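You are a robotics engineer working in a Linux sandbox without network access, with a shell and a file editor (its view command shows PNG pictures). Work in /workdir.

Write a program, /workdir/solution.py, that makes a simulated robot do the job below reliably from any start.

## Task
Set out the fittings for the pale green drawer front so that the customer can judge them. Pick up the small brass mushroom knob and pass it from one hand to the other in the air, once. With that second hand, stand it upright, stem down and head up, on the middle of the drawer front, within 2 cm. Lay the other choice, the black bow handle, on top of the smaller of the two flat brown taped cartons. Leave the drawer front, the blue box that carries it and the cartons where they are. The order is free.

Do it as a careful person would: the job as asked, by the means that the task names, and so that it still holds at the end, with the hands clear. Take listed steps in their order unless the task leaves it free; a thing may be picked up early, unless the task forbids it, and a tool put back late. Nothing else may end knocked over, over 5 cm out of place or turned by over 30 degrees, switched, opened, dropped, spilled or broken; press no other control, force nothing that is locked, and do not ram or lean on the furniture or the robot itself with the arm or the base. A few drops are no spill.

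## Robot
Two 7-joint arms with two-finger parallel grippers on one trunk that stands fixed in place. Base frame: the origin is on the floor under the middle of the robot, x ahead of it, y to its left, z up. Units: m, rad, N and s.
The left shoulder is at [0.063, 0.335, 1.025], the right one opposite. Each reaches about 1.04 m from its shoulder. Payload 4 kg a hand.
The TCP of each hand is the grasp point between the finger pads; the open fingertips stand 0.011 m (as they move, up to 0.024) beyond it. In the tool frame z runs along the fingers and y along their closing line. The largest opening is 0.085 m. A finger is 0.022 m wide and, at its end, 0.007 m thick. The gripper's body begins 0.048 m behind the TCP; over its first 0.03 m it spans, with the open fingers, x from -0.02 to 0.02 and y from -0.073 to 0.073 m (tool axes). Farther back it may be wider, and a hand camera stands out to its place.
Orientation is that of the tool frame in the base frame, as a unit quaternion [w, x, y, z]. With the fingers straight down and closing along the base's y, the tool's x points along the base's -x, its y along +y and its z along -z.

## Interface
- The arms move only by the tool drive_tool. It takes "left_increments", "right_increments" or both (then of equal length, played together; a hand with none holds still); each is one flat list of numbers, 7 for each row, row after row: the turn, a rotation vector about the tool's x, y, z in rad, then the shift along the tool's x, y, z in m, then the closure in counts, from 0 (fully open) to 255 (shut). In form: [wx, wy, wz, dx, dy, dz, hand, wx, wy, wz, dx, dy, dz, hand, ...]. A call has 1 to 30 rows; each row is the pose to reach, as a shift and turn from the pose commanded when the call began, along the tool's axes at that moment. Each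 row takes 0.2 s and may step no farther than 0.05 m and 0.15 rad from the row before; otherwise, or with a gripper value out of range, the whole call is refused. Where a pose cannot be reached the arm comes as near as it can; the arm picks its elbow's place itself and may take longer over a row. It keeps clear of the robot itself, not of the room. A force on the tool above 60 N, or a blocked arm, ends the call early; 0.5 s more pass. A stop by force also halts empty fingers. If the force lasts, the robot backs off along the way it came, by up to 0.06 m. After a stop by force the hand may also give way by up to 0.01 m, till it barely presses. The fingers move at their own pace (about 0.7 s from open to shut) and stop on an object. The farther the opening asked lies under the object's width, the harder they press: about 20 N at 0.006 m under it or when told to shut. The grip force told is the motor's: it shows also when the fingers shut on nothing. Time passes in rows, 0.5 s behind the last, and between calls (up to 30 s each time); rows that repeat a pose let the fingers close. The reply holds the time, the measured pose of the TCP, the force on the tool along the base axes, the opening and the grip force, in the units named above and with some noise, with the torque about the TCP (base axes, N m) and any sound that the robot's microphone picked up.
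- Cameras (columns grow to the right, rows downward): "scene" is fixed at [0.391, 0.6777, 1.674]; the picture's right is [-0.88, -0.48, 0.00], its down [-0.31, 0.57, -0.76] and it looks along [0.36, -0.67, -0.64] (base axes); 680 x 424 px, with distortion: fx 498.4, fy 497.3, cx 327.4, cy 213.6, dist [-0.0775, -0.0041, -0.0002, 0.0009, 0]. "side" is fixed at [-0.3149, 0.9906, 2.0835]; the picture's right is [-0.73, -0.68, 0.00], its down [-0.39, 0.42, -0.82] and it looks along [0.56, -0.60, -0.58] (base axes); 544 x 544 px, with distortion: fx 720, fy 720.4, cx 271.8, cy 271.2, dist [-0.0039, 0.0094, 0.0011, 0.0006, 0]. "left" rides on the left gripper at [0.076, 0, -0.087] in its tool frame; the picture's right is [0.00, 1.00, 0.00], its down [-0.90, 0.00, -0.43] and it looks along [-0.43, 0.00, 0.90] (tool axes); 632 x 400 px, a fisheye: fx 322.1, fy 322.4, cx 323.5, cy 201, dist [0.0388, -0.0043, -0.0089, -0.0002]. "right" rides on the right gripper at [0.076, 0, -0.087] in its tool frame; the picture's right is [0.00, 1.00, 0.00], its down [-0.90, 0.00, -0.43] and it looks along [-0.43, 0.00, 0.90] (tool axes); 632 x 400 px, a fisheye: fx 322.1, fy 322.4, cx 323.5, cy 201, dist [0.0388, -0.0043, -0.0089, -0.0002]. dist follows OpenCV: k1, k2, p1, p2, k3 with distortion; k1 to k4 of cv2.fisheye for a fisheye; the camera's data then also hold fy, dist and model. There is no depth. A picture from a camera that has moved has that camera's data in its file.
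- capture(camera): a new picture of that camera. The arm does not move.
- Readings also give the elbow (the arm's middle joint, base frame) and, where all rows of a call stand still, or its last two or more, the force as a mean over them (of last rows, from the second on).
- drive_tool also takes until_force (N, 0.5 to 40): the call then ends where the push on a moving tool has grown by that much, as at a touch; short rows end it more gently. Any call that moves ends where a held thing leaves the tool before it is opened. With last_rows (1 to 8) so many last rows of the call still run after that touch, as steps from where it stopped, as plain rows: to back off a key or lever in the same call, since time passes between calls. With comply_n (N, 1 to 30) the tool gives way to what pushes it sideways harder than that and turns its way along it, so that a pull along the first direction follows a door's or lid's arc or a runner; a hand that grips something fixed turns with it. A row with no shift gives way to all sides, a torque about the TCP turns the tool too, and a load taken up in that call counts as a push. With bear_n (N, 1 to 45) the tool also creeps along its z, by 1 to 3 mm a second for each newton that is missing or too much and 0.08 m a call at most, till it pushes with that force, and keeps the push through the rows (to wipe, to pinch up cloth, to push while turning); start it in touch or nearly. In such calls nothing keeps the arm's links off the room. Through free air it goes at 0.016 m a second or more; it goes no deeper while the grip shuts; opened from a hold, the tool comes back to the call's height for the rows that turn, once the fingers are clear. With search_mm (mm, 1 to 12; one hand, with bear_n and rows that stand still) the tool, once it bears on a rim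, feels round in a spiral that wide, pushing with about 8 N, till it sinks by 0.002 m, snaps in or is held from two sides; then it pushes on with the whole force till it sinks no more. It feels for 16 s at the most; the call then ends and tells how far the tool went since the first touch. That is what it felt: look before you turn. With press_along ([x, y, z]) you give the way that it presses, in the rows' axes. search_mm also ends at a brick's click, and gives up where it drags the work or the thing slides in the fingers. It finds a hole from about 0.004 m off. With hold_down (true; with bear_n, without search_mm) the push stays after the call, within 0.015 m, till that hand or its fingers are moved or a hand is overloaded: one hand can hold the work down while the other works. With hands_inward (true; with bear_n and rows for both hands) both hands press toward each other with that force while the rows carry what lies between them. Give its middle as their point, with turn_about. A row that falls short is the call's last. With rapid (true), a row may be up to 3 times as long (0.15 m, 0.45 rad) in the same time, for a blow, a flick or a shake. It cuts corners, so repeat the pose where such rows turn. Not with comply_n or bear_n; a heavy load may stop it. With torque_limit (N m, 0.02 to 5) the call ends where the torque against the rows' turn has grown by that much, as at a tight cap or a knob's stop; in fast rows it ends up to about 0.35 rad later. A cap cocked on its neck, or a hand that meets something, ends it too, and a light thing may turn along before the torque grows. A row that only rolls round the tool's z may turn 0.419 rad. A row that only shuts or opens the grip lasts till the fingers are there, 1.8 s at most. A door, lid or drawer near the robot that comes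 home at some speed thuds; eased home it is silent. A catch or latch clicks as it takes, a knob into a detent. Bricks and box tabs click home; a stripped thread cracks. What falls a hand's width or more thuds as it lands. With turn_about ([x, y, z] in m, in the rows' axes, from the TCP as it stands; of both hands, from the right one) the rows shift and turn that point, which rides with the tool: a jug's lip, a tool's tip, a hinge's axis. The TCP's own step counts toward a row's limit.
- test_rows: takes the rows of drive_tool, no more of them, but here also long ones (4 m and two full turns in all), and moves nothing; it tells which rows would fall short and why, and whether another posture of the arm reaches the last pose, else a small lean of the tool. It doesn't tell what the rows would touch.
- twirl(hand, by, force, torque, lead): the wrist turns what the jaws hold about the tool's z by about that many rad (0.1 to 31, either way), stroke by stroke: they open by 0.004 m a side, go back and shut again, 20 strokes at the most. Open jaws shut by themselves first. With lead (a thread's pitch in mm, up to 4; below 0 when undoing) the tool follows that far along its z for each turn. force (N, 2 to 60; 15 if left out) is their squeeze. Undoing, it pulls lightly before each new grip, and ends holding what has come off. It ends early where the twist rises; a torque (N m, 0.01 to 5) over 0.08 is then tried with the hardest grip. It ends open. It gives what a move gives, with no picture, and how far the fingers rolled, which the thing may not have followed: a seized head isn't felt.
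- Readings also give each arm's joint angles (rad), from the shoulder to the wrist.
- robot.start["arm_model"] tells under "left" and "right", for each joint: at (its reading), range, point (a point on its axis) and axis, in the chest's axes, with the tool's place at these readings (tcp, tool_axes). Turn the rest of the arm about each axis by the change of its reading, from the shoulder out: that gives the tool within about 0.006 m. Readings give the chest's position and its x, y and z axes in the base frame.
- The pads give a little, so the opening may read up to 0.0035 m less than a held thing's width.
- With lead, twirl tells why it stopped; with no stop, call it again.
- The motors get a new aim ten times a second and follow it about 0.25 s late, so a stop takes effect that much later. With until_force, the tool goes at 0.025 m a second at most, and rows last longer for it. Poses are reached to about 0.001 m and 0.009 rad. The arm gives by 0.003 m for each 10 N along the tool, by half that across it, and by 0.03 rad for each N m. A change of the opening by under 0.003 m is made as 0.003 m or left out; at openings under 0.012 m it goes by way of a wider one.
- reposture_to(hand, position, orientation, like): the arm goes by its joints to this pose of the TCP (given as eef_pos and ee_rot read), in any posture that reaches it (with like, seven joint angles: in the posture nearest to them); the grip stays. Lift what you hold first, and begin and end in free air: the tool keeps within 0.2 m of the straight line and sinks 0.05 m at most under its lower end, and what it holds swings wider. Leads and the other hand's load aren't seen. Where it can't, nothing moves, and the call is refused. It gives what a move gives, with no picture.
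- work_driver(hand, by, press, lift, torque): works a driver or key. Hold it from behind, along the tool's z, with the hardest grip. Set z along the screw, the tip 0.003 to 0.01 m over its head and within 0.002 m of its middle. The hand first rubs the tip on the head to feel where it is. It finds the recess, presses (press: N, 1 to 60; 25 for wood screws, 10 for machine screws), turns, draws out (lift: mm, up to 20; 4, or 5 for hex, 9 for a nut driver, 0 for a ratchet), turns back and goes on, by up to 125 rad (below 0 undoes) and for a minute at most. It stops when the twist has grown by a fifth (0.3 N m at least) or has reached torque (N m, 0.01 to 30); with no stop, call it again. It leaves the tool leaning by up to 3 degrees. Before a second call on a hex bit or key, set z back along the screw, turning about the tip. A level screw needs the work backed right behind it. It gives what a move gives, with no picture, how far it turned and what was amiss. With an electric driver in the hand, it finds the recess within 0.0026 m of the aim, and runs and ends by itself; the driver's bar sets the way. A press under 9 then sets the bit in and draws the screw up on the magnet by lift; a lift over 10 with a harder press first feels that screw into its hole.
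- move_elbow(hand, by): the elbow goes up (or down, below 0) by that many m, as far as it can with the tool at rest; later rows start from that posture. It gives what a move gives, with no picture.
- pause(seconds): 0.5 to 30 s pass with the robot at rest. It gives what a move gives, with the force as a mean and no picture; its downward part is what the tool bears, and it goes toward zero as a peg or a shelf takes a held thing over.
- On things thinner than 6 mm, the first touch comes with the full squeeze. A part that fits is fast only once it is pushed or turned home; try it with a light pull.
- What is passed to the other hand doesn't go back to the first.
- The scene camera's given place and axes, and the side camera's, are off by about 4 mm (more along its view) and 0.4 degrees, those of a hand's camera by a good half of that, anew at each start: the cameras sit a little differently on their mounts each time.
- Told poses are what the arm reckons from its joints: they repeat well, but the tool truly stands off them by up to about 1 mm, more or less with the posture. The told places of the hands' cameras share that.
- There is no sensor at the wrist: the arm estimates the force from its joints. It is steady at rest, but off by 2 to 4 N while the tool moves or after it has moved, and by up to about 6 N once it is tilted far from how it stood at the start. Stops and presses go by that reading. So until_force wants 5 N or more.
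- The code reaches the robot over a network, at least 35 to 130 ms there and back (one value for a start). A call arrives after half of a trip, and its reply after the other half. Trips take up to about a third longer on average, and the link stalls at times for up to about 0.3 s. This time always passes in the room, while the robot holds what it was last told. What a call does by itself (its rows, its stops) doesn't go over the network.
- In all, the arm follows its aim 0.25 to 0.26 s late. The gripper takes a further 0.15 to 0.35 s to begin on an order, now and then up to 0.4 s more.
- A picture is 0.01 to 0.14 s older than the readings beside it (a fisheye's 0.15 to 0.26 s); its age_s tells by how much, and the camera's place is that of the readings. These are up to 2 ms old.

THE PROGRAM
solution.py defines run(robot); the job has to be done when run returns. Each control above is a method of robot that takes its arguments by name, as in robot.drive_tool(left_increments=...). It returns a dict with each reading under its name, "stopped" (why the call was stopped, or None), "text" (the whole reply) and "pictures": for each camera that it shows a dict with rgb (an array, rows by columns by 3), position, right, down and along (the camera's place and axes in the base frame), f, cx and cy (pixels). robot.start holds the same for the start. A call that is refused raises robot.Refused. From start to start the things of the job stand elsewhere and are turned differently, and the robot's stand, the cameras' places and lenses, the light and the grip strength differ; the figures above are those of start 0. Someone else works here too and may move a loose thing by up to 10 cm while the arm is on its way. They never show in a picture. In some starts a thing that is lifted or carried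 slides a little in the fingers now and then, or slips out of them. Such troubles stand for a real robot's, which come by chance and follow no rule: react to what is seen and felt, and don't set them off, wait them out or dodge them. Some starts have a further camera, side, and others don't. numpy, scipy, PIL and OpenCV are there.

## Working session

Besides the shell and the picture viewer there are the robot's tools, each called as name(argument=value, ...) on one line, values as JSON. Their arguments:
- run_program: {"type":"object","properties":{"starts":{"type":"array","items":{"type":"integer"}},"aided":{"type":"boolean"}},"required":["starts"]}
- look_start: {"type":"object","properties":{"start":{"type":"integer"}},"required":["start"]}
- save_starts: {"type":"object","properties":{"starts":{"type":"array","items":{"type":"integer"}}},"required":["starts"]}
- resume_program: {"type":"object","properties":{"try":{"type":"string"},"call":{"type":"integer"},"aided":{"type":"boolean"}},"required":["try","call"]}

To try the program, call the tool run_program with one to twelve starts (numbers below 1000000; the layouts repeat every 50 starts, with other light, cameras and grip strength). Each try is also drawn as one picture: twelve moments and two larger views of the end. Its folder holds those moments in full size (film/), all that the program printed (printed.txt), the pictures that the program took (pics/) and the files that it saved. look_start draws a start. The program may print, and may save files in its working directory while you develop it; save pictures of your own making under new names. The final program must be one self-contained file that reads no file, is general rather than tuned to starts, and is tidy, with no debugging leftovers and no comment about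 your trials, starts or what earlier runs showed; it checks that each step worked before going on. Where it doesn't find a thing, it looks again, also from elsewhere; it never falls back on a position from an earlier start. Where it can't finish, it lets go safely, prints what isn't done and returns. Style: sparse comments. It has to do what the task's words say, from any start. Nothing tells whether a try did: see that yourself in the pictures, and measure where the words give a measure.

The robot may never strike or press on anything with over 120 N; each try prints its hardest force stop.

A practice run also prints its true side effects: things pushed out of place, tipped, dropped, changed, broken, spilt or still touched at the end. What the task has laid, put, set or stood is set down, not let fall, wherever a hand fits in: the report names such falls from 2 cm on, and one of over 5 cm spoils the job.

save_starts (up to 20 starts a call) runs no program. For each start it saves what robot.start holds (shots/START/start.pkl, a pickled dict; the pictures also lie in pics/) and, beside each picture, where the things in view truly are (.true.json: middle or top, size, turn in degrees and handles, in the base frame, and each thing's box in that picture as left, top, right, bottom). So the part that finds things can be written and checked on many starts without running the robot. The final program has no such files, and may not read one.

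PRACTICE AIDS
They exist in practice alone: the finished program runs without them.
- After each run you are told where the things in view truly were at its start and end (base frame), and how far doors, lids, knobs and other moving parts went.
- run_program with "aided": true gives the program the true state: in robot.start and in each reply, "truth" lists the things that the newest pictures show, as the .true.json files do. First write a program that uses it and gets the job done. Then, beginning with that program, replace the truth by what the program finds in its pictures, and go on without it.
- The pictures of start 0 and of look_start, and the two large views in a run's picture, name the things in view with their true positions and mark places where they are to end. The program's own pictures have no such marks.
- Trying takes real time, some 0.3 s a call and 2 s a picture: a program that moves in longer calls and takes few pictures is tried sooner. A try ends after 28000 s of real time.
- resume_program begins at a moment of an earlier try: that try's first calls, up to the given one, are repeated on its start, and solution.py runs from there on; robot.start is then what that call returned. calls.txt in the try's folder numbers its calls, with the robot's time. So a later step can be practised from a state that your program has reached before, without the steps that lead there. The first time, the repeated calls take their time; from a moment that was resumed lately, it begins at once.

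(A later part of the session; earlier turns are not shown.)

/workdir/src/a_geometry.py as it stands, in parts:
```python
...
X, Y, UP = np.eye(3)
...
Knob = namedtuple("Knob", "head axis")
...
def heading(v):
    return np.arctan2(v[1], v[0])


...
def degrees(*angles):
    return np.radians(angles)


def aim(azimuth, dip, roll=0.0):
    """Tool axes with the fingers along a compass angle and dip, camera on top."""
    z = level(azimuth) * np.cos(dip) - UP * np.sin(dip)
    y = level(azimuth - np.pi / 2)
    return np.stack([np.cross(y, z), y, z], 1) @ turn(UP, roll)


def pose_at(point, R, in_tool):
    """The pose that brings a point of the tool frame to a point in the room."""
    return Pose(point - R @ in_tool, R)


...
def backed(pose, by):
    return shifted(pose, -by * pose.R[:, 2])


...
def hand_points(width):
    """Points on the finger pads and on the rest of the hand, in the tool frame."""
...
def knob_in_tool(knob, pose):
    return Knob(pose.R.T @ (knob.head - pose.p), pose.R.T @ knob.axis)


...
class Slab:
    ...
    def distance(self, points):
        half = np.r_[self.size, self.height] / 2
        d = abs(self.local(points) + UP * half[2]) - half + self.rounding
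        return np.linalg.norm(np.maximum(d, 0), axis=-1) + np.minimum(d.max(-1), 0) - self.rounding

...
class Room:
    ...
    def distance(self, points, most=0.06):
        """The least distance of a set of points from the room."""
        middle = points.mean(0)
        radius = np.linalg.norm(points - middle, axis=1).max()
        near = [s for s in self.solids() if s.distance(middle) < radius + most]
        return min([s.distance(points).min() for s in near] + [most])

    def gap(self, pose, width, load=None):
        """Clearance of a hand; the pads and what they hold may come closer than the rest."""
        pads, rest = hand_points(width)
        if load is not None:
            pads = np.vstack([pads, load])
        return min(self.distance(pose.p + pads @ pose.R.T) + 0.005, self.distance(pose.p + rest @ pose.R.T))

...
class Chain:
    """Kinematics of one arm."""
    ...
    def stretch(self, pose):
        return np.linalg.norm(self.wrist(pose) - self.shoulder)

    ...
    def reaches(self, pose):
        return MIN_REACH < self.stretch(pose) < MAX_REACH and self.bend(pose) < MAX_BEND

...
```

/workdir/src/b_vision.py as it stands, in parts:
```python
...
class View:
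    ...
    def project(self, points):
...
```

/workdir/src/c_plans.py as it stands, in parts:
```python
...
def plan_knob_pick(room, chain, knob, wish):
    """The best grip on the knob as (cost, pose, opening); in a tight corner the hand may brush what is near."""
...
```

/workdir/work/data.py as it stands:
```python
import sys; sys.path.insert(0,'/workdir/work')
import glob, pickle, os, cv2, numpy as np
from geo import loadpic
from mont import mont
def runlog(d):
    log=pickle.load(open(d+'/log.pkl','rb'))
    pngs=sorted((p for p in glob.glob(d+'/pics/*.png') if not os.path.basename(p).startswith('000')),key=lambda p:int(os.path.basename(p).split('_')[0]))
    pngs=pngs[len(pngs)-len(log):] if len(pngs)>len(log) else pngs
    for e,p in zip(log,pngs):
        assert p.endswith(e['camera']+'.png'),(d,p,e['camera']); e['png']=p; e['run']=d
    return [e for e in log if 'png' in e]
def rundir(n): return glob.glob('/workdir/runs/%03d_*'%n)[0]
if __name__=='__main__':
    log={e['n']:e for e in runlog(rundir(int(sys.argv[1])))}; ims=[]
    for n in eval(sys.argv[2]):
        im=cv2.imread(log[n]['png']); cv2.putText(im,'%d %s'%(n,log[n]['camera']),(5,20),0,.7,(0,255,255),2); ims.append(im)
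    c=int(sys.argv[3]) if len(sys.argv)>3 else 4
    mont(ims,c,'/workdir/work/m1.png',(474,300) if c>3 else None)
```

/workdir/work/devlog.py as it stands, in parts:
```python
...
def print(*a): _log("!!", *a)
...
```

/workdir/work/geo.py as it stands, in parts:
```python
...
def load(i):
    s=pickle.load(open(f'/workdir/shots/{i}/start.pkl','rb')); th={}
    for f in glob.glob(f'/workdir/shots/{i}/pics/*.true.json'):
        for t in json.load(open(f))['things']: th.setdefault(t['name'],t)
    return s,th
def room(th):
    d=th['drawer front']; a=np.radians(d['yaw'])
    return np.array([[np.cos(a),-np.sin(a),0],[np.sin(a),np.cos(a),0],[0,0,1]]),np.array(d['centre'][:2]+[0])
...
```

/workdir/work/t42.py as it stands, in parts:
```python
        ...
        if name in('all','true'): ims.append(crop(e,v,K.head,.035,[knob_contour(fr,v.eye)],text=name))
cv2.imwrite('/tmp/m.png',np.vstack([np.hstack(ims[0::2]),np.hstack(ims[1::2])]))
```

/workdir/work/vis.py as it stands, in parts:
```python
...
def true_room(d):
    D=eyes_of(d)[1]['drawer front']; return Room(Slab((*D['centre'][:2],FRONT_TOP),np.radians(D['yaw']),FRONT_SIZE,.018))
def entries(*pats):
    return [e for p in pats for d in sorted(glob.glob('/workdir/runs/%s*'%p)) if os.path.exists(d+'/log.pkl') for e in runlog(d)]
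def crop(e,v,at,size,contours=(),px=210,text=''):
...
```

run_program(starts=[105,106,107,108,109,110,111,113,114,115,117,118])

```text
start 105: the program ran to its end; ended at 208 s after 103 calls; force stops 0; side effects: none; picture: runs/024_start105/film.png
truly, at the start (base frame, m): brass knob middle [0.795, 0.246, 0.988], turned 98.0 degrees; drawer front middle [0.87, 0.08, 1.058], turned 0.0 degrees; bow handle middle [0.798, -0.582, 0.876], turned -62.0 degrees; runner kit carton middle [0.908, 0.097, 0.947], turned -90.0 degrees
truly, at the end (base frame, m): brass knob middle [0.862, 0.078, 1.08], turned 116.0 degrees; drawer front middle [0.87, 0.08, 1.058], turned 0.0 degrees; bow handle middle [0.903, -0.108, 0.981], turned 14.0 degrees; runner kit carton middle [0.908, 0.097, 0.947], turned -90.0 degrees
truly, parts that move: lunch box lid turns from 0 (shut) to 105 (open) degrees: -0 at the start, -0 to -0 on the way, -0 at the end; hood filter flap turns from 0 (shut) to 70 (open) degrees: 0 at the start, 0 to 0 on the way, 0 at the end
Setback: the handle is not where it was
Setback: left hand: stopped in row 5 (left hand): the held thing left the tool; the commanded pose is now the measured one
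Done.

start 106: the program ran to its end; ended at 220 s after 100 calls; force stops 0; side effects: none; picture: runs/024_start106/film.png
truly, at the start (base frame, m): brass knob middle [0.958, 0.152, 0.988], turned 91.0 degrees; drawer front middle [0.82, 0.03, 1.058], turned 0.0 degrees; bow handle middle [0.576, -0.727, 0.876], turned 30.0 degrees; runner kit carton middle [0.858, 0.047, 0.947], turned -90.0 degrees
truly, at the end (base frame, m): brass knob middle [0.815, 0.028, 1.08], turned 134.0 degrees; drawer front middle [0.82, 0.03, 1.058], turned 0.0 degrees; bow handle middle [0.856, -0.162, 0.981], turned 11.0 degrees; runner kit carton middle [0.858, 0.047, 0.947], turned -90.0 degrees
truly, parts that move: lunch box lid turns from 0 (shut) to 105 (open) degrees: -0 at the start, -0 to -0 on the way, -0 at the end; oven mode dial turns from 0 (shut) to 120 (open) degrees: 0 at the start, 0 to 0 on the way, 0 at the end; oven temperature dial turns from 0 (shut) to 270 (open) degrees: 0 at the start, 0 to 0 on the way, 0 at the end
Done.

start 107: the program ran to its end; ended at 180 s after 94 calls; force stops 0; side effects: none; picture: runs/024_start107/film.png
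truly, at the start (base frame, m): brass knob middle [0.763, 0.422, 0.988], turned 9.0 degrees; drawer front middle [0.82, 0.18, 1.058], turned 0.0 degrees; bow handle middle [0.639, -0.359, 0.876], turned -175.0 degrees; runner kit carton middle [0.858, 0.197, 0.947], turned -90.0 degrees
truly, at the end (base frame, m): brass knob middle [0.813, 0.177, 1.08], turned -29.0 degrees; drawer front middle [0.82, 0.18, 1.058], turned 0.0 degrees; bow handle middle [0.843, -0.017, 0.981], turned -167.0 degrees; runner kit carton middle [0.858, 0.197, 0.947], turned -89.0 degrees
truly, parts that move: lunch box lid turns from 0 (shut) to 105 (open) degrees: -0 at the start, -0 to -0 on the way, -0 at the end; oven mode dial turns from 0 (shut) to 120 (open) degrees: 0 at the start, 0 to 0 on the way, 0 at the end; hood filter flap turns from 0 (shut) to 70 (open) degrees: 0 at the start, 0 to 0 on the way, 0 at the end
Done.

start 108: the program ran to its end; ended at 194 s after 98 calls; force stops 0; side effects: none; picture: runs/024_start108/film.png
truly, at the start (base frame, m): brass knob middle [0.803, 0.268, 0.988], turned 161.0 degrees; drawer front middle [0.82, 0.13, 1.058], turned 0.0 degrees; bow handle middle [0.568, -0.634, 0.876], turned 147.0 degrees; runner kit carton middle [0.858, 0.147, 0.947], turned -90.0 degrees
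truly, at the end (base frame, m): brass knob middle [0.813, 0.129, 1.08], turned -176.0 degrees; drawer front middle [0.82, 0.13, 1.058], turned 0.0 degrees; bow handle middle [0.845, -0.069, 0.981], turned -170.0 degrees; runner kit carton middle [0.858, 0.147, 0.947], turned -90.0 degrees
truly, parts that move: lunch box lid turns from 0 (shut) to 105 (open) degrees: -0 at the start, -0 to -0 on the way, -0 at the end; oven mode dial turns from 0 (shut) to 120 (open) degrees: 0 at the start, 0 to 0 on the way, 0 at the end; oven temperature dial turns from 0 (shut) to 270 (open) degrees: 0 at the start, 0 to 0 on the way, 0 at the end
Done.

start 109: the program ran to its end; ended at 442 s after 232 calls; force stops 0; side effects: none; picture: runs/024_start109/film.png
truly, at the start (base frame, m): brass knob middle [0.855, 0.34, 0.988], turned 82.0 degrees; drawer front middle [0.82, 0.13, 1.058], turned 0.0 degrees; bow handle middle [0.746, -0.507, 0.876], turned 51.0 degrees; runner kit carton middle [0.858, 0.147, 0.947], turned -90.0 degrees
truly, at the end (base frame, m): brass knob middle [0.813, 0.124, 1.08], turned -168.0 degrees; drawer front middle [0.82, 0.13, 1.058], turned 0.0 degrees; bow handle middle [0.862, -0.066, 0.981], turned 8.0 degrees; runner kit carton middle [0.858, 0.147, 0.947], turned -90.0 degrees
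truly, parts that move: lunch box lid turns from 0 (shut) to 105 (open) degrees: -0 at the start, -0 to -0 on the way, -0 at the end; oven mode dial turns from 0 (shut) to 120 (open) degrees: 0 at the start, 0 to 0 on the way, 0 at the end; hood filter flap turns from 0 (shut) to 70 (open) degrees: 0 at the start, 0 to 0 on the way, 0 at the end
Setback: the handle is not where it was
Setback: left hand: stopped in row 5 (left hand): the held thing left the tool; the commanded pose is now the measured one
Setback: the load has slipped out
Done.

start 110: the program ran to its end; ended at 207 s after 101 calls; force stops 0; side effects: none; picture: runs/024_start110/film.png
truly, at the start (base frame, m): brass knob middle [0.765, 0.249, 0.988], turned -41.0 degrees; drawer front middle [0.82, 0.08, 1.058], turned 0.0 degrees; bow handle middle [0.687, -0.489, 0.876], turned -136.0 degrees; runner kit carton middle [0.858, 0.097, 0.947], turned -90.0 degrees
truly, at the end (base frame, m): brass knob middle [0.811, 0.077, 1.08], turned -36.0 degrees; drawer front middle [0.82, 0.08, 1.058], turned 0.0 degrees; bow handle middle [0.863, -0.103, 0.981], turned -163.0 degrees; runner kit carton middle [0.858, 0.097, 0.947], turned -90.0 degrees
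truly, parts that move: lunch box lid turns from 0 (shut) to 105 (open) degrees: -0 at the start, -0 to -0 on the way, -0 at the end
Setback: the knob is not where it was
Done.

start 111: the program ran to its end; ended at 196 s after 102 calls; force stops 0; side effects: none; picture: runs/024_start111/film.png
truly, at the start (base frame, m): brass knob middle [0.946, 0.454, 0.988], turned -177.0 degrees; drawer front middle [0.82, 0.23, 1.058], turned 0.0 degrees; bow handle middle [0.646, -0.505, 0.876], turned 151.0 degrees; runner kit carton middle [0.858, 0.247, 0.947], turned -90.0 degrees
truly, at the end (base frame, m): brass knob middle [0.814, 0.227, 1.08], turned 144.0 degrees; drawer front middle [0.82, 0.23, 1.058], turned 0.0 degrees; bow handle middle [0.845, 0.029, 0.981], turned -164.0 degrees; runner kit carton middle [0.858, 0.247, 0.947], turned -90.0 degrees
truly, parts that move: lunch box lid turns from 0 (shut) to 105 (open) degrees: -0 at the start, -0 to -0 on the way, -0 at the end; oven mode dial turns from 0 (shut) to 120 (open) degrees: 0 at the start, 0 to 0 on the way, 0 at the end
Setback: the knob is not where it was
Done.

start 113: the program ran to its end; ended at 331 s after 168 calls; force stops 0; side effects: none; picture: runs/024_start113/film.png
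truly, at the start (base frame, m): brass knob middle [0.784, 0.285, 0.988], turned 6.0 degrees; drawer front middle [0.82, 0.08, 1.058], turned 0.0 degrees; bow handle middle [0.676, -0.547, 0.876], turned 72.0 degrees; runner kit carton middle [0.858, 0.097, 0.947], turned -90.0 degrees
truly, at the end (base frame, m): brass knob middle [0.812, 0.075, 1.08], turned -35.0 degrees; drawer front middle [0.82, 0.08, 1.058], turned 0.0 degrees; bow handle middle [0.856, -0.098, 0.981], turned -173.0 degrees; runner kit carton middle [0.858, 0.097, 0.947], turned -89.0 degrees
truly, parts that move: lunch box lid turns from 0 (shut) to 105 (open) degrees: -0 at the start, -0 to -0 on the way, -0 at the end; oven mode dial turns from 0 (shut) to 120 (open) degrees: 0 at the start, 0 to 0 on the way, 0 at the end; oven temperature dial turns from 0 (shut) to 270 (open) degrees: 0 at the start, 0 to 0 on the way, 0 at the end
Setback: left hand: stopped in row 19 (left hand): the held thing left the tool; the commanded pose is now the measured one
Setback: left hand: stopped in row 5 (left hand): the held thing left the tool; the commanded pose is now the measured one
Setback: left hand: stopped in row 5 (left hand): the held thing left the tool; the commanded pose is now the measured one
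Done.

start 114: the program ran to its end; ended at 191 s after 96 calls; force stops 0; side effects: none; picture: runs/024_start114/film.png
truly, at the start (base frame, m): brass knob middle [0.931, 0.334, 0.988], turned 40.0 degrees; drawer front middle [0.82, 0.18, 1.058], turned 0.0 degrees; bow handle middle [0.545, -0.357, 0.876], turned -15.0 degrees; runner kit carton middle [0.858, 0.197, 0.947], turned -90.0 degrees
truly, at the end (base frame, m): brass knob middle [0.813, 0.176, 1.08], turned 1.0 degrees; drawer front middle [0.82, 0.18, 1.058], turned 0.0 degrees; bow handle middle [0.856, -0.012, 0.981], turned 12.0 degrees; runner kit carton middle [0.858, 0.197, 0.947], turned -89.0 degrees
truly, parts that move: lunch box lid turns from 0 (shut) to 105 (open) degrees: -0 at the start, -0 to -0 on the way, -0 at the end; oven mode dial turns from 0 (shut) to 120 (open) degrees: 0 at the start, 0 to 0 on the way, 0 at the end
Done.

start 115: the program ran to its end; ended at 188 s after 93 calls; force stops 0; side effects: none; picture: runs/024_start115/film.png
truly, at the start (base frame, m): brass knob middle [0.796, 0.333, 0.988], turned -171.0 degrees; drawer front middle [0.77, 0.08, 1.058], turned 0.0 degrees; bow handle middle [0.693, -0.642, 0.876], turned 6.0 degrees; runner kit carton middle [0.808, 0.097, 0.947], turned -90.0 degrees
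truly, at the end (base frame, m): brass knob middle [0.764, 0.076, 1.08], turned 152.0 degrees; drawer front middle [0.77, 0.08, 1.058], turned 0.0 degrees; bow handle middle [0.804, -0.11, 0.981], turned 16.0 degrees; runner kit carton middle [0.808, 0.097, 0.947], turned -90.0 degrees
truly, parts that move: lunch box lid turns from 0 (shut) to 105 (open) degrees: -0 at the start, -0 to -0 on the way, -0 at the end
Done.

start 117: the program ran to its end; ended at 221 s after 113 calls; force stops 0; side effects: none; picture: runs/024_start117/film.png
truly, at the start (base frame, m): brass knob middle [0.968, 0.243, 0.988], turned -46.0 degrees; drawer front middle [0.82, 0.03, 1.058], turned 0.0 degrees; bow handle middle [0.66, -0.563, 0.876], turned -3.0 degrees; runner kit carton middle [0.858, 0.047, 0.947], turned -90.0 degrees
truly, at the end (base frame, m): brass knob middle [0.808, 0.027, 1.08], turned -44.0 degrees; drawer front middle [0.82, 0.03, 1.058], turned 0.0 degrees; bow handle middle [0.855, -0.162, 0.981], turned 11.0 degrees; runner kit carton middle [0.858, 0.047, 0.947], turned -90.0 degrees
truly, parts that move: lunch box lid turns from 0 (shut) to 105 (open) degrees: -0 at the start, -0 to -0 on the way, -0 at the end; oven mode dial turns from 0 (shut) to 120 (open) degrees: 0 at the start, 0 to 0 on the way, 0 at the end
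Setback: right hand: stopped in row 4 (right hand): the held thing left the tool; the commanded pose is now the measured one
Done.

start 118: the program ran to its end; ended at 210 s after 99 calls; force stops 0; side effects: none; picture: runs/024_start118/film.png
truly, at the start (base frame, m): brass knob middle [0.839, 0.24, 0.988], turned 100.0 degrees; drawer front middle [0.87, 0.08, 1.058], turned 0.0 degrees; bow handle middle [0.616, -0.609, 0.876], turned 112.0 degrees; runner kit carton middle [0.908, 0.097, 0.947], turned -90.0 degrees
truly, at the end (base frame, m): brass knob middle [0.862, 0.077, 1.08], turned 72.0 degrees; drawer front middle [0.87, 0.08, 1.058], turned 0.0 degrees; bow handle middle [0.914, -0.105, 0.981], turned -164.0 degrees; runner kit carton middle [0.908, 0.097, 0.947], turned -90.0 degrees
truly, parts that move: lunch box lid turns from 0 (shut) to 105 (open) degrees: -0 at the start, -0 to -0 on the way, -0 at the end; oven mode dial turns from 0 (shut) to 120 (open) degrees: 0 at the start, 0 to 0 on the way, 0 at the end; hood filter flap turns from 0 (shut) to 70 (open) degrees: 0 at the start, 0 to 0 on the way, 0 at the end
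Done.
```

```bash
cd /workdir; cp solution.py work/solution_v024.py; ls runs/024_start105 runs/024_start105/film | head -40; ls runs/024_start105/pics | tail -8; tail -12 runs/024_start105/calls.txt | cut -c1-200; cat $(ls runs/024_start105/pics/*.json | tail -1) | head -c 700; sed -n 1,40p work/geo.py
```

```text
runs/024_start105:
calls.txt
film
film.png
pics
printed.txt
solution.py

runs/024_start105/film:
00_0s.png
01_17s.png
02_29s.png
03_50s.png
04_65s.png
05_88s.png
06_101s.png
07_119s.png
08_134s.png
09_164s.png
10_183s.png
11_208s.png
106_right.json
106_right.png
115_left.json
115_left.png
120_right.json
120_right.png
126_left.json
126_left.png
92 173.6 s capture
93 177.8 s drive_tool
94 179.9 s drive_tool
95 183.3 s drive_tool
96 183.4 s capture
97 188.7 s drive_tool
98 191.4 s reposture_to
99 193.5 s drive_tool
100 196.8 s drive_tool
101 196.9 s capture
102 202.3 s drive_tool
103 207.6 s reposture_to
{"position": [0.7772, 0.2405, 1.2718], "right": [-0.8892, -0.4575, -0.0015], "down": [-0.3895, 0.7589, -0.5219], "along": [0.2399, -0.4634, -0.853], "f": 322.1, "cx": 323.5, "cy": 201.0, "fy": 322.4, "dist": [0.0388, -0.0043, -0.0089, -0.0002], "model": "fisheye", "age_s": 0.182}import numpy as np, cv2, pickle, json, glob
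def project(pic, P):
    P=np.asarray(P,float); d=P-pic['position']
    x,y,z=d@pic['right'],d@pic['down'],d@pic['along']
    k=pic['dist']
    if pic['model']=='fisheye':
        r=np.maximum(np.hypot(x,y),1e-9); t=np.arctan2(r,z); t2=t*t
        s=t*(1+t2*(k[0]+t2*(k[1]+t2*(k[2]+t2*k[3]))))/r
        a,b=x*s,y*s
    else:
        z=np.maximum(z,1e-6); x,y=x/z,y/z; r2=x*x+y*y
        s=1+r2*(k[0]+r2*(k[1]+r2*k[4]))
        a=x*s+2*k[2]*x*y+k[3]*(r2+2*x*x); b=y*s+k[2]*(r2+2*y*y)+2*k[3]*x*y
    return np.stack([pic['cx']+pic['f']*a,pic['cy']+pic['fy']*b],-1)
def rays(pic, uv):
    uv=np.asarray(uv,float); a=(uv[...,0]-pic['cx'])/pic['f']; b=(uv[...,1]-pic['cy'])/pic['fy']; k=pic['dist']
    if pic['model']=='fisheye':
        r=np.maximum(np.hypot(a,b),1e-9); t=r.copy()
        for _ in range(8):
            t2=t*t; t=r/(1+t2*(k[0]+t2*(k[1]+t2*(k[2]+t2*k[3]))))
        x,y,z=a/r*np.sin(t),b/r*np.sin(t),np.cos(t)
    else:
        x,y=a,b
        for _ in range(8):
            r2=x*x+y*y; s=1+r2*(k[0]+r2*(k[1]+r2*k[4]))
            x,y=(a-2*k[2]*x*y-k[3]*(r2+2*x*x))/s,(b-k[2]*(r2+2*y*y)-2*k[3]*x*y)/s
        z=np.ones_like(x)
    d=x[...,None]*pic['right']+y[...,None]*pic['down']+z[...,None]*pic['along']
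    return d/np.linalg.norm(d,axis=-1,keepdims=True)
def load(i):
    s=pickle.load(open(f'/workdir/shots/{i}/start.pkl','rb')); th={}
    for f in glob.glob(f'/workdir/shots/{i}/pics/*.true.json'):
        for t in json.load(open(f))['things']: th.setdefault(t['name'],t)
    return s,th
def room(th):
    d=th['drawer front']; a=np.radians(d['yaw'])
    return np.array([[np.cos(a),-np.sin(a),0],[np.sin(a),np.cos(a),0],[0,0,1]]),np.array(d['centre'][:2]+[0])
def drawbox(im,pic,R,o,lo,hi,col,sc=1):
    import itertools
    c=np.array(list(itertools.product(*zip(lo,hi))),float)
```

```bash
cd /workdir/work; cat > ends.py <<'E'
"""ends.py RUN: last close view of the front's middle, and the giver's view just before the pass"""
import sys, os; from geo import *
tiles=[]
for d in sorted(glob.glob('/workdir/runs/%s*'%sys.argv[1]), key=lambda d:int(d.split('start')[1])):
    n=int(d.split('start')[1]); s,th=load(n%50); D=np.array(th['drawer front']['centre'][:2]+[1.08])
    pics=[]
    for f in sorted(glob.glob(d+'/pics/*_left.json')+glob.glob(d+'/pics/*_right.json'), key=lambda f:int(os.path.basename(f).split('_')[0])):
        p=json.load(open(f)); p.update({k:np.array(p[k]) for k in ('position','right','down','along')}); p['png']=f[:-4]+'png'
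        z=.9*p['along']-.43*p['down']; x=-.43*p['along']-.9*p['down']; p['tcp']=p['position']-.076*x+.087*z; p['z']=z; p['hand']=f[-9:-5]; pics.append(p)
    def crop(p,at,size,px,text):
        im=cv2.imread(p['png']); c=project(p,at); h=size*p['f']/np.linalg.norm(at-p['position']); sc=px/(2*h)
        im=cv2.warpAffine(im,np.array([[sc,0,px/2-sc*c[0]],[0,sc,px/2-sc*c[1]]]),(px,px),flags=cv2.INTER_CUBIC)
        cv2.putText(im,text,(2,12),0,.42,(0,255,255),1); return im
    close=[p for p in pics if np.linalg.norm(p['position']-D)<.42 and unit_dot>0.97] if 0 else [p for p in pics if np.linalg.norm(p['position']-D)<.45 and (D-p['position'])@p['along']/np.linalg.norm(D-p['position'])>.95]
    passes=[p for p in pics if 1.105<p['tcp'][2]<1.21 and np.linalg.norm((p['tcp']-D)[:2])<.125 and p['z'][2]<-.3 and (D-p['position'])@p['along']/np.linalg.norm(D-p['position'])<2 and np.linalg.norm(p['tcp'][:2]-D[:2])>.012]
    passes=[p for p,q in zip(pics,pics[1:]) if any(p is r for r in passes) and q['hand']!=p['hand'] and np.linalg.norm(q['tcp']-p['tcp'])<.035]
    a=crop(close[-1],D,.05,150,'%d end'%n) if close else np.zeros((150,150,3),np.uint8)
    b=crop(passes[-1],passes[-1]['tcp'],.075,150,'pass x%d %s'%(len(passes),passes[-1]['hand'])) if passes else np.zeros((150,150,3),np.uint8)
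    tiles.append(np.hstack([b,a]))
while len(tiles)%4: tiles.append(tiles[0]*0)
cv2.imwrite('/tmp/ends.png',np.vstack([np.hstack(tiles[i:i+4]) for i in range(0,len(tiles),4)]))
E
python3 ends.py 024
```

```text
(no output)
```

View /tmp/ends.png

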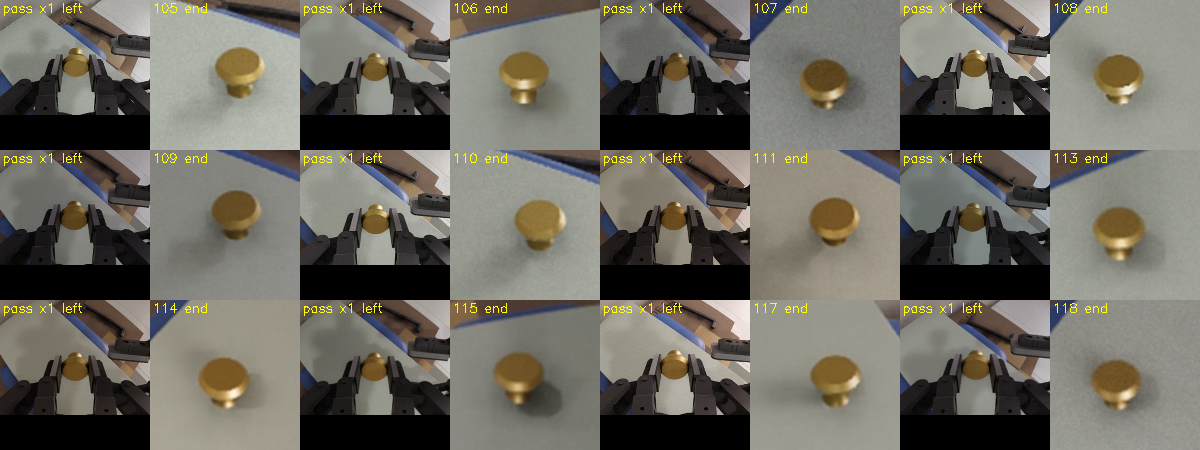

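run_program(starts=[169,171,172,173,174,175,176,177,178,179,180,181])

```text
start 169: the program ran to its end; ended at 236 s after 122 calls; force stops 0; side effects: none; picture: runs/025_start169/film.png
truly, at the start (base frame, m): brass knob middle [0.847, 0.225, 0.988], turned -115.0 degrees; drawer front middle [0.82, 0.08, 1.058], turned 0.0 degrees; bow handle middle [0.486, -0.597, 0.876], turned -43.0 degrees; runner kit carton middle [0.858, 0.097, 0.947], turned -90.0 degrees
truly, at the end (base frame, m): brass knob middle [0.814, 0.075, 1.08], turned -115.0 degrees; drawer front middle [0.82, 0.08, 1.058], turned 0.0 degrees; bow handle middle [0.854, -0.113, 0.981], turned 15.0 degrees; runner kit carton middle [0.858, 0.097, 0.947], turned -90.0 degrees
truly, parts that move: lunch box lid turns from 0 (shut) to 105 (open) degrees: -0 at the start, -0 to -0 on the way, -0 at the end; oven mode dial turns from 0 (shut) to 120 (open) degrees: 0 at the start, 0 to 0 on the way, 0 at the end
Setback: the handle is not where it was
Setback: right hand: stopped in row 5 (right hand): the held thing left the tool; the commanded pose is now the measured one
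Done.

start 171: the program ran to its end; ended at 209 s after 103 calls; force stops 0; side effects: none; picture: runs/025_start171/film.png
truly, at the start (base frame, m): brass knob middle [0.907, 0.37, 0.988], turned -62.0 degrees; drawer front middle [0.77, 0.08, 1.058], turned 0.0 degrees; bow handle middle [0.598, -0.576, 0.876], turned -105.0 degrees; runner kit carton middle [0.808, 0.097, 0.947], turned -90.0 degrees
truly, at the end (base frame, m): brass knob middle [0.763, 0.078, 1.08], turned -98.0 degrees; drawer front middle [0.77, 0.08, 1.058], turned 0.0 degrees; bow handle middle [0.806, -0.114, 0.981], turned 16.0 degrees; runner kit carton middle [0.808, 0.097, 0.947], turned -90.0 degrees
truly, parts that move: lunch box lid turns from 0 (shut) to 105 (open) degrees: -0 at the start, -0 to -0 on the way, -0 at the end
Setback: the handle is not where it was
Done.

start 172: the program ran to its end; ended at 251 s after 132 calls; force stops 0; side effects: none; picture: runs/025_start172/film.png
truly, at the start (base frame, m): brass knob middle [0.805, 0.34, 0.988], turned 105.0 degrees; drawer front middle [0.82, 0.18, 1.058], turned 0.0 degrees; bow handle middle [0.914, -0.366, 0.876], turned -156.0 degrees; runner kit carton middle [0.858, 0.197, 0.947], turned -90.0 degrees
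truly, at the end (base frame, m): brass knob middle [0.813, 0.177, 1.08], turned 87.0 degrees; drawer front middle [0.82, 0.18, 1.058], turned 0.0 degrees; bow handle middle [0.863, -0.011, 0.981], turned -169.0 degrees; runner kit carton middle [0.858, 0.197, 0.947], turned -90.0 degrees
truly, parts that move: lunch box lid turns from 0 (shut) to 105 (open) degrees: -0 at the start, -0 to -0 on the way, -0 at the end
Setback: right hand: stopped in row 11 (right hand): the held thing left the tool; the commanded pose is now the measured one
Setback: right hand: stopped in row 6 (right hand): the held thing left the tool; the commanded pose is now the measured one
Done.

start 173: the program ran to its end; ended at 288 s after 162 calls; force stops 0; side effects: none; picture: runs/025_start173/film.png
truly, at the start (base frame, m): brass knob middle [0.776, 0.51, 0.988], turned -10.0 degrees; drawer front middle [0.82, 0.33, 1.058], turned 0.0 degrees; bow handle middle [0.775, -0.466, 0.876], turned -128.0 degrees; runner kit carton middle [0.858, 0.347, 0.947], turned -90.0 degrees
truly, at the end (base frame, m): brass knob middle [0.817, 0.324, 1.08], turned -106.0 degrees; drawer front middle [0.82, 0.33, 1.058], turned 0.0 degrees; bow handle middle [0.832, 0.133, 0.981], turned -158.0 degrees; runner kit carton middle [0.858, 0.347, 0.947], turned -90.0 degrees
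truly, parts that move: lunch box lid turns from 0 (shut) to 105 (open) degrees: -0 at the start, -0 to -0 on the way, -0 at the end; oven mode dial turns from 0 (shut) to 120 (open) degrees: 0 at the start, 0 to 0 on the way, 0 at the end; oven temperature dial turns from 0 (shut) to 270 (open) degrees: 0 at the start, 0 to 0 on the way, 0 at the end; hood filter flap turns from 0 (shut) to 70 (open) degrees: 0 at the start, 0 to 0 on the way, 0 at the end
Setback: the handle is not where it was
Setback: left hand: stopped in row 5 (left hand): the held thing left the tool; the commanded pose is now the measured one
Setback: left hand: stopped in row 5 (left hand): the held thing left the tool; the commanded pose is now the measured one
Done.

start 174: the program ran to its end; ended at 203 s after 100 calls; force stops 0; side effects: none; picture: runs/025_start174/film.png
truly, at the start (base frame, m): brass knob middle [0.97, 0.113, 0.988], turned -69.0 degrees; drawer front middle [0.82, 0.03, 1.058], turned 0.0 degrees; bow handle middle [0.658, -0.624, 0.876], turned 99.0 degrees; runner kit carton middle [0.858, 0.047, 0.947], turned -90.0 degrees
truly, at the end (base frame, m): brass knob middle [0.801, 0.016, 1.08], turned -102.0 degrees; drawer front middle [0.81, 0.017, 1.058], turned -2.0 degrees; bow handle middle [0.861, -0.151, 0.981], turned -166.0 degrees; runner kit carton middle [0.858, 0.047, 0.947], turned -90.0 degrees
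truly, parts that move: lunch box lid turns from 0 (shut) to 105 (open) degrees: -0 at the start, -0 to -0 on the way, -0 at the end
Setback: the fingers met something on the way to the knob
Done.

start 175: the program ran to its end; ended at 222 s after 114 calls; force stops 0; side effects: none; picture: runs/025_start175/film.png
truly, at the start (base frame, m): brass knob middle [0.952, 0.252, 0.988], turned -116.0 degrees; drawer front middle [0.82, 0.13, 1.058], turned 0.0 degrees; bow handle middle [0.814, -0.342, 0.876], turned 171.0 degrees; runner kit carton middle [0.858, 0.147, 0.947], turned -90.0 degrees
truly, at the end (base frame, m): brass knob middle [0.81, 0.128, 1.08], turned -66.0 degrees; drawer front middle [0.82, 0.13, 1.058], turned 0.0 degrees; bow handle middle [0.859, -0.051, 0.981], turned -170.0 degrees; runner kit carton middle [0.858, 0.147, 0.947], turned -90.0 degrees
truly, parts that move: lunch box lid turns from 0 (shut) to 105 (open) degrees: -0 at the start, -0 to -0 on the way, -0 at the end; oven mode dial turns from 0 (shut) to 120 (open) degrees: 0 at the start, 0 to 0 on the way, 0 at the end; oven temperature dial turns from 0 (shut) to 270 (open) degrees: 0 at the start, 0 to 0 on the way, 0 at the end
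Setback: right hand: stopped in row 7 (right hand): the held thing left the tool; the commanded pose is now the measured one
Done.

start 176: the program ran to its end; ended at 227 s after 107 calls; force stops 0; side effects: none; picture: runs/025_start176/film.png
truly, at the start (base frame, m): brass knob middle [0.912, 0.305, 0.988], turned -148.0 degrees; drawer front middle [0.82, 0.03, 1.058], turned 0.0 degrees; bow handle middle [0.494, -0.323, 0.876], turned 68.0 degrees; runner kit carton middle [0.858, 0.047, 0.947], turned -90.0 degrees
truly, at the end (base frame, m): brass knob middle [0.812, 0.027, 1.08], turned 176.0 degrees; drawer front middle [0.82, 0.03, 1.058], turned 0.0 degrees; bow handle middle [0.857, -0.158, 0.981], turned 12.0 degrees; runner kit carton middle [0.858, 0.047, 0.947], turned -89.0 degrees
truly, parts that move: lunch box lid turns from 0 (shut) to 105 (open) degrees: -0 at the start, -0 to -0 on the way, -0 at the end; oven temperature dial turns from 0 (shut) to 270 (open) degrees: 0 at the start, 0 to 0 on the way, 0 at the end; oven mode dial turns from 0 (shut) to 120 (open) degrees: 0 at the start, 0 to 0 on the way, 0 at the end
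Setback: the handle is not where it was
Done.

start 177: the program ran to its end; ended at 278 s after 151 calls; force stops 0; side effects: none; picture: runs/025_start177/film.png
truly, at the start (base frame, m): brass knob middle [0.911, 0.31, 0.988], turned 23.0 degrees; drawer front middle [0.77, 0.08, 1.058], turned 0.0 degrees; bow handle middle [0.579, -0.445, 0.876], turned 160.0 degrees; runner kit carton middle [0.808, 0.097, 0.947], turned -90.0 degrees
truly, at the end (base frame, m): brass knob middle [0.761, 0.077, 1.08], turned -2.0 degrees; drawer front middle [0.77, 0.08, 1.058], turned 0.0 degrees; bow handle middle [0.801, -0.103, 0.981], turned -162.0 degrees; runner kit carton middle [0.808, 0.097, 0.947], turned -89.0 degrees
truly, parts that move: lunch box lid turns from 0 (shut) to 105 (open) degrees: -0 at the start, -0 to -0 on the way, -0 at the end
Setback: left hand: stopped in row 5 (left hand): the held thing left the tool; the commanded pose is now the measured one
Setback: left hand: stopped in row 5 (left hand): the held thing left the tool; the commanded pose is now the measured one
Setback: the fingers met something on the way to the knob
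Done.

start 178: the program ran to its end; ended at 203 s after 104 calls; force stops 0; side effects: none; picture: runs/025_start178/film.png
truly, at the start (base frame, m): brass knob middle [0.847, 0.406, 0.988], turned -123.0 degrees; drawer front middle [0.82, 0.13, 1.058], turned 0.0 degrees; bow handle middle [0.616, -0.602, 0.876], turned 68.0 degrees; runner kit carton middle [0.858, 0.147, 0.947], turned -90.0 degrees
truly, at the end (base frame, m): brass knob middle [0.813, 0.126, 1.08], turned -159.0 degrees; drawer front middle [0.82, 0.13, 1.058], turned 0.0 degrees; bow handle middle [0.858, -0.065, 0.981], turned -171.0 degrees; runner kit carton middle [0.858, 0.147, 0.947], turned -90.0 degrees
truly, parts that move: lunch box lid turns from 0 (shut) to 105 (open) degrees: -0 at the start, -0 to -0 on the way, -0 at the end; oven mode dial turns from 0 (shut) to 120 (open) degrees: 0 at the start, 0 to 0 on the way, 0 at the end
Setback: the knob is not where it was
Done.

start 179: the program ran to its end; ended at 190 s after 90 calls; force stops 0; side effects: none; picture: runs/025_start179/film.png
truly, at the start (base frame, m): brass knob middle [0.963, -0.394, 0.988], turned -95.0 degrees; drawer front middle [0.672, -0.488, 1.058], turned -45.0 degrees; bow handle middle [0.014, -0.87, 0.876], turned -21.0 degrees; runner kit carton middle [0.711, -0.503, 0.947], turned -134.0 degrees; lunch box lid middle [0.684, -0.5, 1.042], turned to -0.0 degrees (shut 0.0, open 105.0)
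truly, at the end (base frame, m): brass knob middle [0.665, -0.479, 1.08], turned -145.0 degrees; drawer front middle [0.672, -0.488, 1.058], turned -45.0 degrees; bow handle middle [0.565, -0.651, 0.981], turned -33.0 degrees; runner kit carton middle [0.711, -0.503, 0.947], turned -134.0 degrees
truly, parts that move: lunch box lid turns from 0 (shut) to 105 (open) degrees: -0 at the start, -0 to -0 on the way, -0 at the end
Done.

start 180: the program ran to its end; ended at 225 s after 107 calls; force stops 0; side effects: none; picture: runs/025_start180/film.png
truly, at the start (base frame, m): brass knob middle [0.908, 0.268, 0.988], turned 106.0 degrees; drawer front middle [0.82, 0.13, 1.058], turned 0.0 degrees; bow handle middle [0.587, -0.701, 0.876], turned 130.0 degrees; runner kit carton middle [0.858, 0.147, 0.947], turned -90.0 degrees
truly, at the end (base frame, m): brass knob middle [0.813, 0.126, 1.08], turned 145.0 degrees; drawer front middle [0.82, 0.13, 1.058], turned 0.0 degrees; bow handle middle [0.86, -0.054, 0.981], turned -170.0 degrees; runner kit carton middle [0.858, 0.147, 0.947], turned -90.0 degrees
truly, parts that move: lunch box lid turns from 0 (shut) to 105 (open) degrees: -0 at the start, -0 to -0 on the way, -0 at the end; oven mode dial turns from 0 (shut) to 120 (open) degrees: 0 at the start, 0 to 0 on the way, 0 at the end; oven temperature dial turns from 0 (shut) to 270 (open) degrees: 0 at the start, 0 to 0 on the way, 0 at the end
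Done.

start 181: the program ran to its end; ended at 209 s after 100 calls; force stops 0; side effects: none; picture: runs/025_start181/film.png
truly, at the start (base frame, m): brass knob middle [0.845, 0.34, 0.988], turned -10.0 degrees; drawer front middle [0.77, 0.08, 1.058], turned 0.0 degrees; bow handle middle [0.716, -0.522, 0.876], turned -106.0 degrees; runner kit carton middle [0.808, 0.097, 0.947], turned -90.0 degrees
truly, at the end (base frame, m): brass knob middle [0.763, 0.076, 1.08], turned -52.0 degrees; drawer front middle [0.77, 0.08, 1.058], turned 0.0 degrees; bow handle middle [0.811, -0.114, 0.981], turned 16.0 degrees; runner kit carton middle [0.808, 0.097, 0.947], turned -90.0 degrees
truly, parts that move: lunch box lid turns from 0 (shut) to 105 (open) degrees: -0 at the start, -0 to -0 on the way, -0 at the end
Setback: the knob is not where it was
Done.
```

```bash
cd /workdir/work; python3 ends.py 025
```

```text
(no output)
```

View /tmp/ends.png

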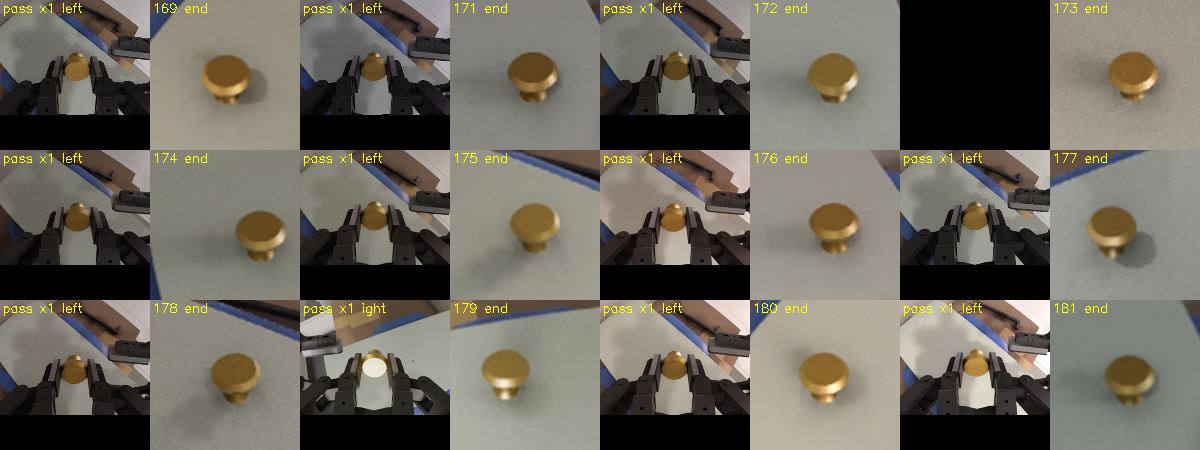

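```bash
cd /workdir/work; python3 - <<'E'
from geo import *
import os
d='/workdir/runs/025_start173'
fs=sorted(glob.glob(d+'/pics/*_left.png')+glob.glob(d+'/pics/*_right.png'), key=lambda f:int(os.path.basename(f).split('_')[0]))[-9:]
ims=[]
for f in fs:
    im=cv2.resize(cv2.imread(f),(380,240)); cv2.putText(im,os.path.basename(f),(2,14),0,.5,(0,255,255),1); ims.append(im)
cv2.imwrite('/tmp/m.png',np.vstack([np.hstack(ims[i:i+3]) for i in (0,3,6)]))
E
```

```text
(no output)
```

View /tmp/m.png

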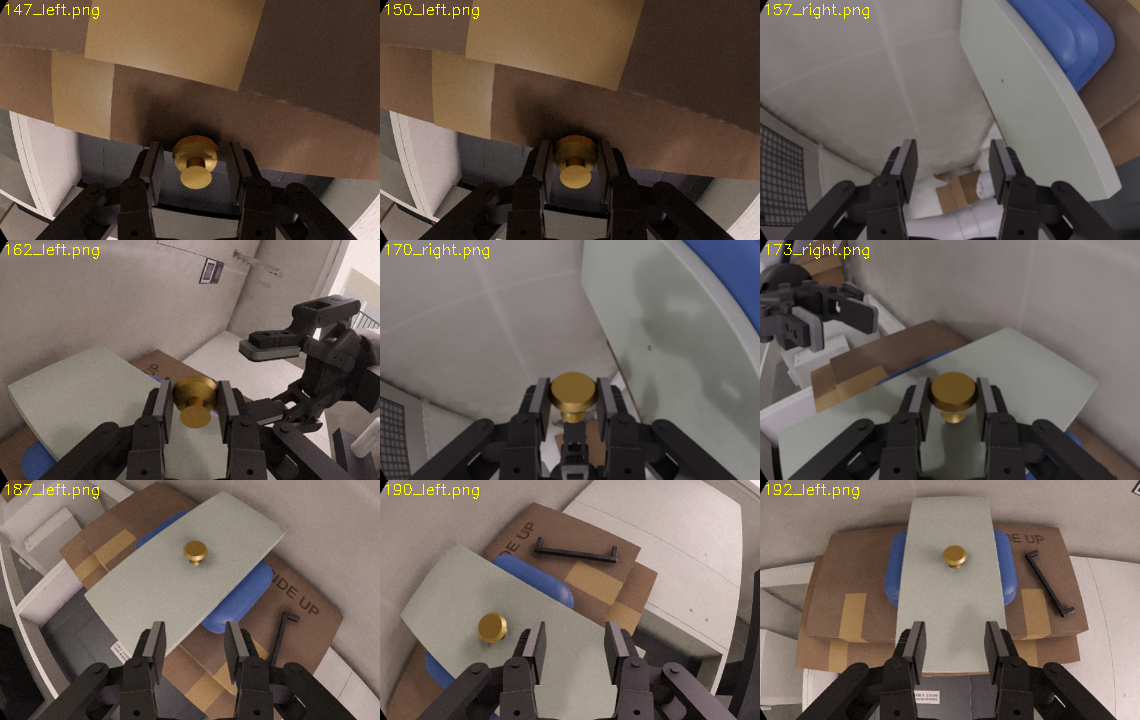

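```bash
cd /workdir/work; export OMP_NUM_THREADS=1; grep -n "^4[3-9] \|^5[0-9] " ../runs/023_start24/dev.txt | grep -v capture | cut -c1-230; cat > t48.py <<'E'
from vis import *
d='/workdir/runs/023_start24'; room=true_room(d); s=pickle.load(open(d+'/start.pkl','rb')); ch=Chain(s,'left')
knob=Knob(np.array([0.9705,0.113,0.997]),UP)
cost,pose,jaws=plan_knob_pick(room,ch,knob,giver_wish)
def desc(pose):
    z=pose.R[:,2]; return 'az %.0f dip %.0f roll %.0f hold %s stretch %.3f'%(np.degrees(heading(z)),np.degrees(-np.arcsin(z[2])),np.degrees(np.arcsin(pose.R[2,1]/np.hypot(*z[:2]))),np.round(1e3*knob_in_tool(knob,pose).head,1),ch.stretch(pose))
print(cost,desc(pose),jaws)
for back in (0.07,0.045,0.03,0.02,0.01,0):
    q=backed(pose,back); pts=np.vstack(hand_points(jaws)); w=q.p+pts@q.R.T
    print(back,[(n,round(1e3*getattr(room,n).distance(w).min(),1),np.round(1e3*pts[getattr(room,n).distance(w).argmin()]).tolist()) for n in ('front','box','small')])
res=[]
for az,dip,roll,hz,hx in product(range(-60,-15,3),range(14,50,3),range(-44,45,11),(13,17,19),(-6,-3,2,6)):
    R=aim(np.radians(az),np.radians(dip),np.radians(roll)); p=pose_at(knob.head,R,np.array([hx,0,hz])/1e3)
    if ch.reaches(p):
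        g=room.gap(p,0.037)
        if g>-0.002: res.append((min(g,*(room.gap(backed(p,b),0.037) for b in (0.01,0.02,0.045))),az,dip,roll,hz,hx))
for r in (11,22,33,44):
    print(r,[np.round(x,4).tolist() for x in sorted([x for x in res if abs(x[3])==r],reverse=True)[:4]])
E
python3 t48.py
```

```text
61:43 t97 L route<go<pick 9 [0.916, 0.157, 1.049] q [-0.1, 1.0, -0.5, 0.7, -0.2, 0.7, 0.4] w37.4 F [-1.5, -0.3, -0.3]   
64:45 t99 L line<pick<pick_knob 6 [0.943, 0.137, 1.029] q [-0.1, 1.1, -0.5, 0.5, -0.2, 0.7, 0.4] w37.4 F [-2.2, 1.9, 2.4]   
68:47 t102 L touch<reach<pick<pick_knob 9 [0.961, 0.124, 1.014] q [0.0, 1.2, -0.5, 0.4, -0.2, 0.8, 0.3] w37.7 F [-0.8, 3.9, 4.4]   
71:48 t105 L route<go<look_at 9 [0.871, 0.208, 1.096] q [-0.2, 1.0, -0.6, 0.5, -0.1, 1.1, 0.8] w37.4 F [-1.6, 0.8, -0.7]   
75:50 t110 L route<go<pick 5 [0.916, 0.155, 1.044] q [-0.1, 1.0, -0.5, 0.7, -0.2, 0.7, 0.4] w37.4 F [-2.2, 0.3, -0.3]   cpu 3.9
78:52 t112 L line<pick<pick_knob 5 [0.941, 0.134, 1.021] q [-0.1, 1.1, -0.5, 0.6, -0.2, 0.7, 0.4] w37.4 F [-0.5, 0.7, 0.2]   
81:54 t115 L touch<reach<pick<pick_knob 9 [0.961, 0.122, 1.007] q [-0.0, 1.2, -0.5, 0.4, -0.2, 0.8, 0.4] w37.4 F [-0.2, 3.8, 2.9]   
83:55 t116 L touch<reach<pick<pick_knob 2 [0.96, 0.119, 1.006] q [0.0, 1.2, -0.5, 0.4, -0.2, 0.8, 0.4] w37.7 F [-0.4, 3.9, 2.9]   
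87:57 t118 L jaws<grip<pick<pick_knob 1 [0.96, 0.119, 1.006] q [0.0, 1.2, -0.5, 0.4, -0.2, 0.8, 0.3] w30.0 F [-1.0, 2.6, 3.0]   
89:58 t119 L grip<pick<pick_knob 2 [0.96, 0.119, 1.006] q [0.0, 1.2, -0.5, 0.4, -0.2, 0.8, 0.3] w30.0 F [-1.0, 2.6, 3.1]   
36.282786641064064 az -38 dip 35 roll 22 hold [ 1.   0.  14.2] stretch 0.717 0.038
0.07 [('front', np.float64(19.8), [7.0, 32.0, 15.0]), ('box', np.float64(1.1), [-11.0, 26.0, 15.0]), ('small', np.float64(40.6), [-11.0, -26.0, 22.0])]
0.045 [('front', np.float64(12.8), [0.0, 50.0, -27.0]), ('box', np.float64(-5.2), [-14.0, 35.0, -19.0]), ('small', np.float64(26.3), [-11.0, -26.0, 22.0])]
0.03 [('front', np.float64(4.9), [14.0, 50.0, -27.0]), ('box', np.float64(-7.3), [-14.0, 47.0, -23.0]), ('small', np.float64(17.7), [-11.0, -26.0, 22.0])]
0.02 [('front', np.float64(-0.1), [14.0, 50.0, -27.0]), ('box', np.float64(-7.3), [-14.0, 49.0, -31.0]), ('small', np.float64(11.9), [-11.0, -26.0, 22.0])]
0.01 [('front', np.float64(-3.7), [14.0, 53.0, -35.0]), ('box', np.float64(-7.3), [-14.0, 56.0, -42.0]), ('small', np.float64(6.2), [-11.0, -26.0, 22.0])]
0 [('front', np.float64(-7.1), [14.0, 56.0, -42.0]), ('box', np.float64(-7.5), [-14.0, 58.0, -49.0]), ('small', np.float64(0.4), [-11.0, -26.0, 22.0])]
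11 []
22 []
33 [[0.0027, -48.0, 29.0, -33.0, 17.0, -6.0], [0.0026, -48.0, 29.0, -33.0, 19.0, -6.0], [0.0024, -45.0, 29.0, -33.0, 19.0, -6.0], [0.0023, -45.0, 29.0, -33.0, 17.0, -6.0]]
44 [[0.0067, -48.0, 29.0, -44.0, 19.0, -6.0], [0.0059, -45.0, 26.0, -44.0, 19.0, -6.0], [0.0059, -48.0, 26.0, -44.0, 19.0, -6.0], [0.0051, -45.0, 26.0, -44.0, 17.0, -6.0]]
```

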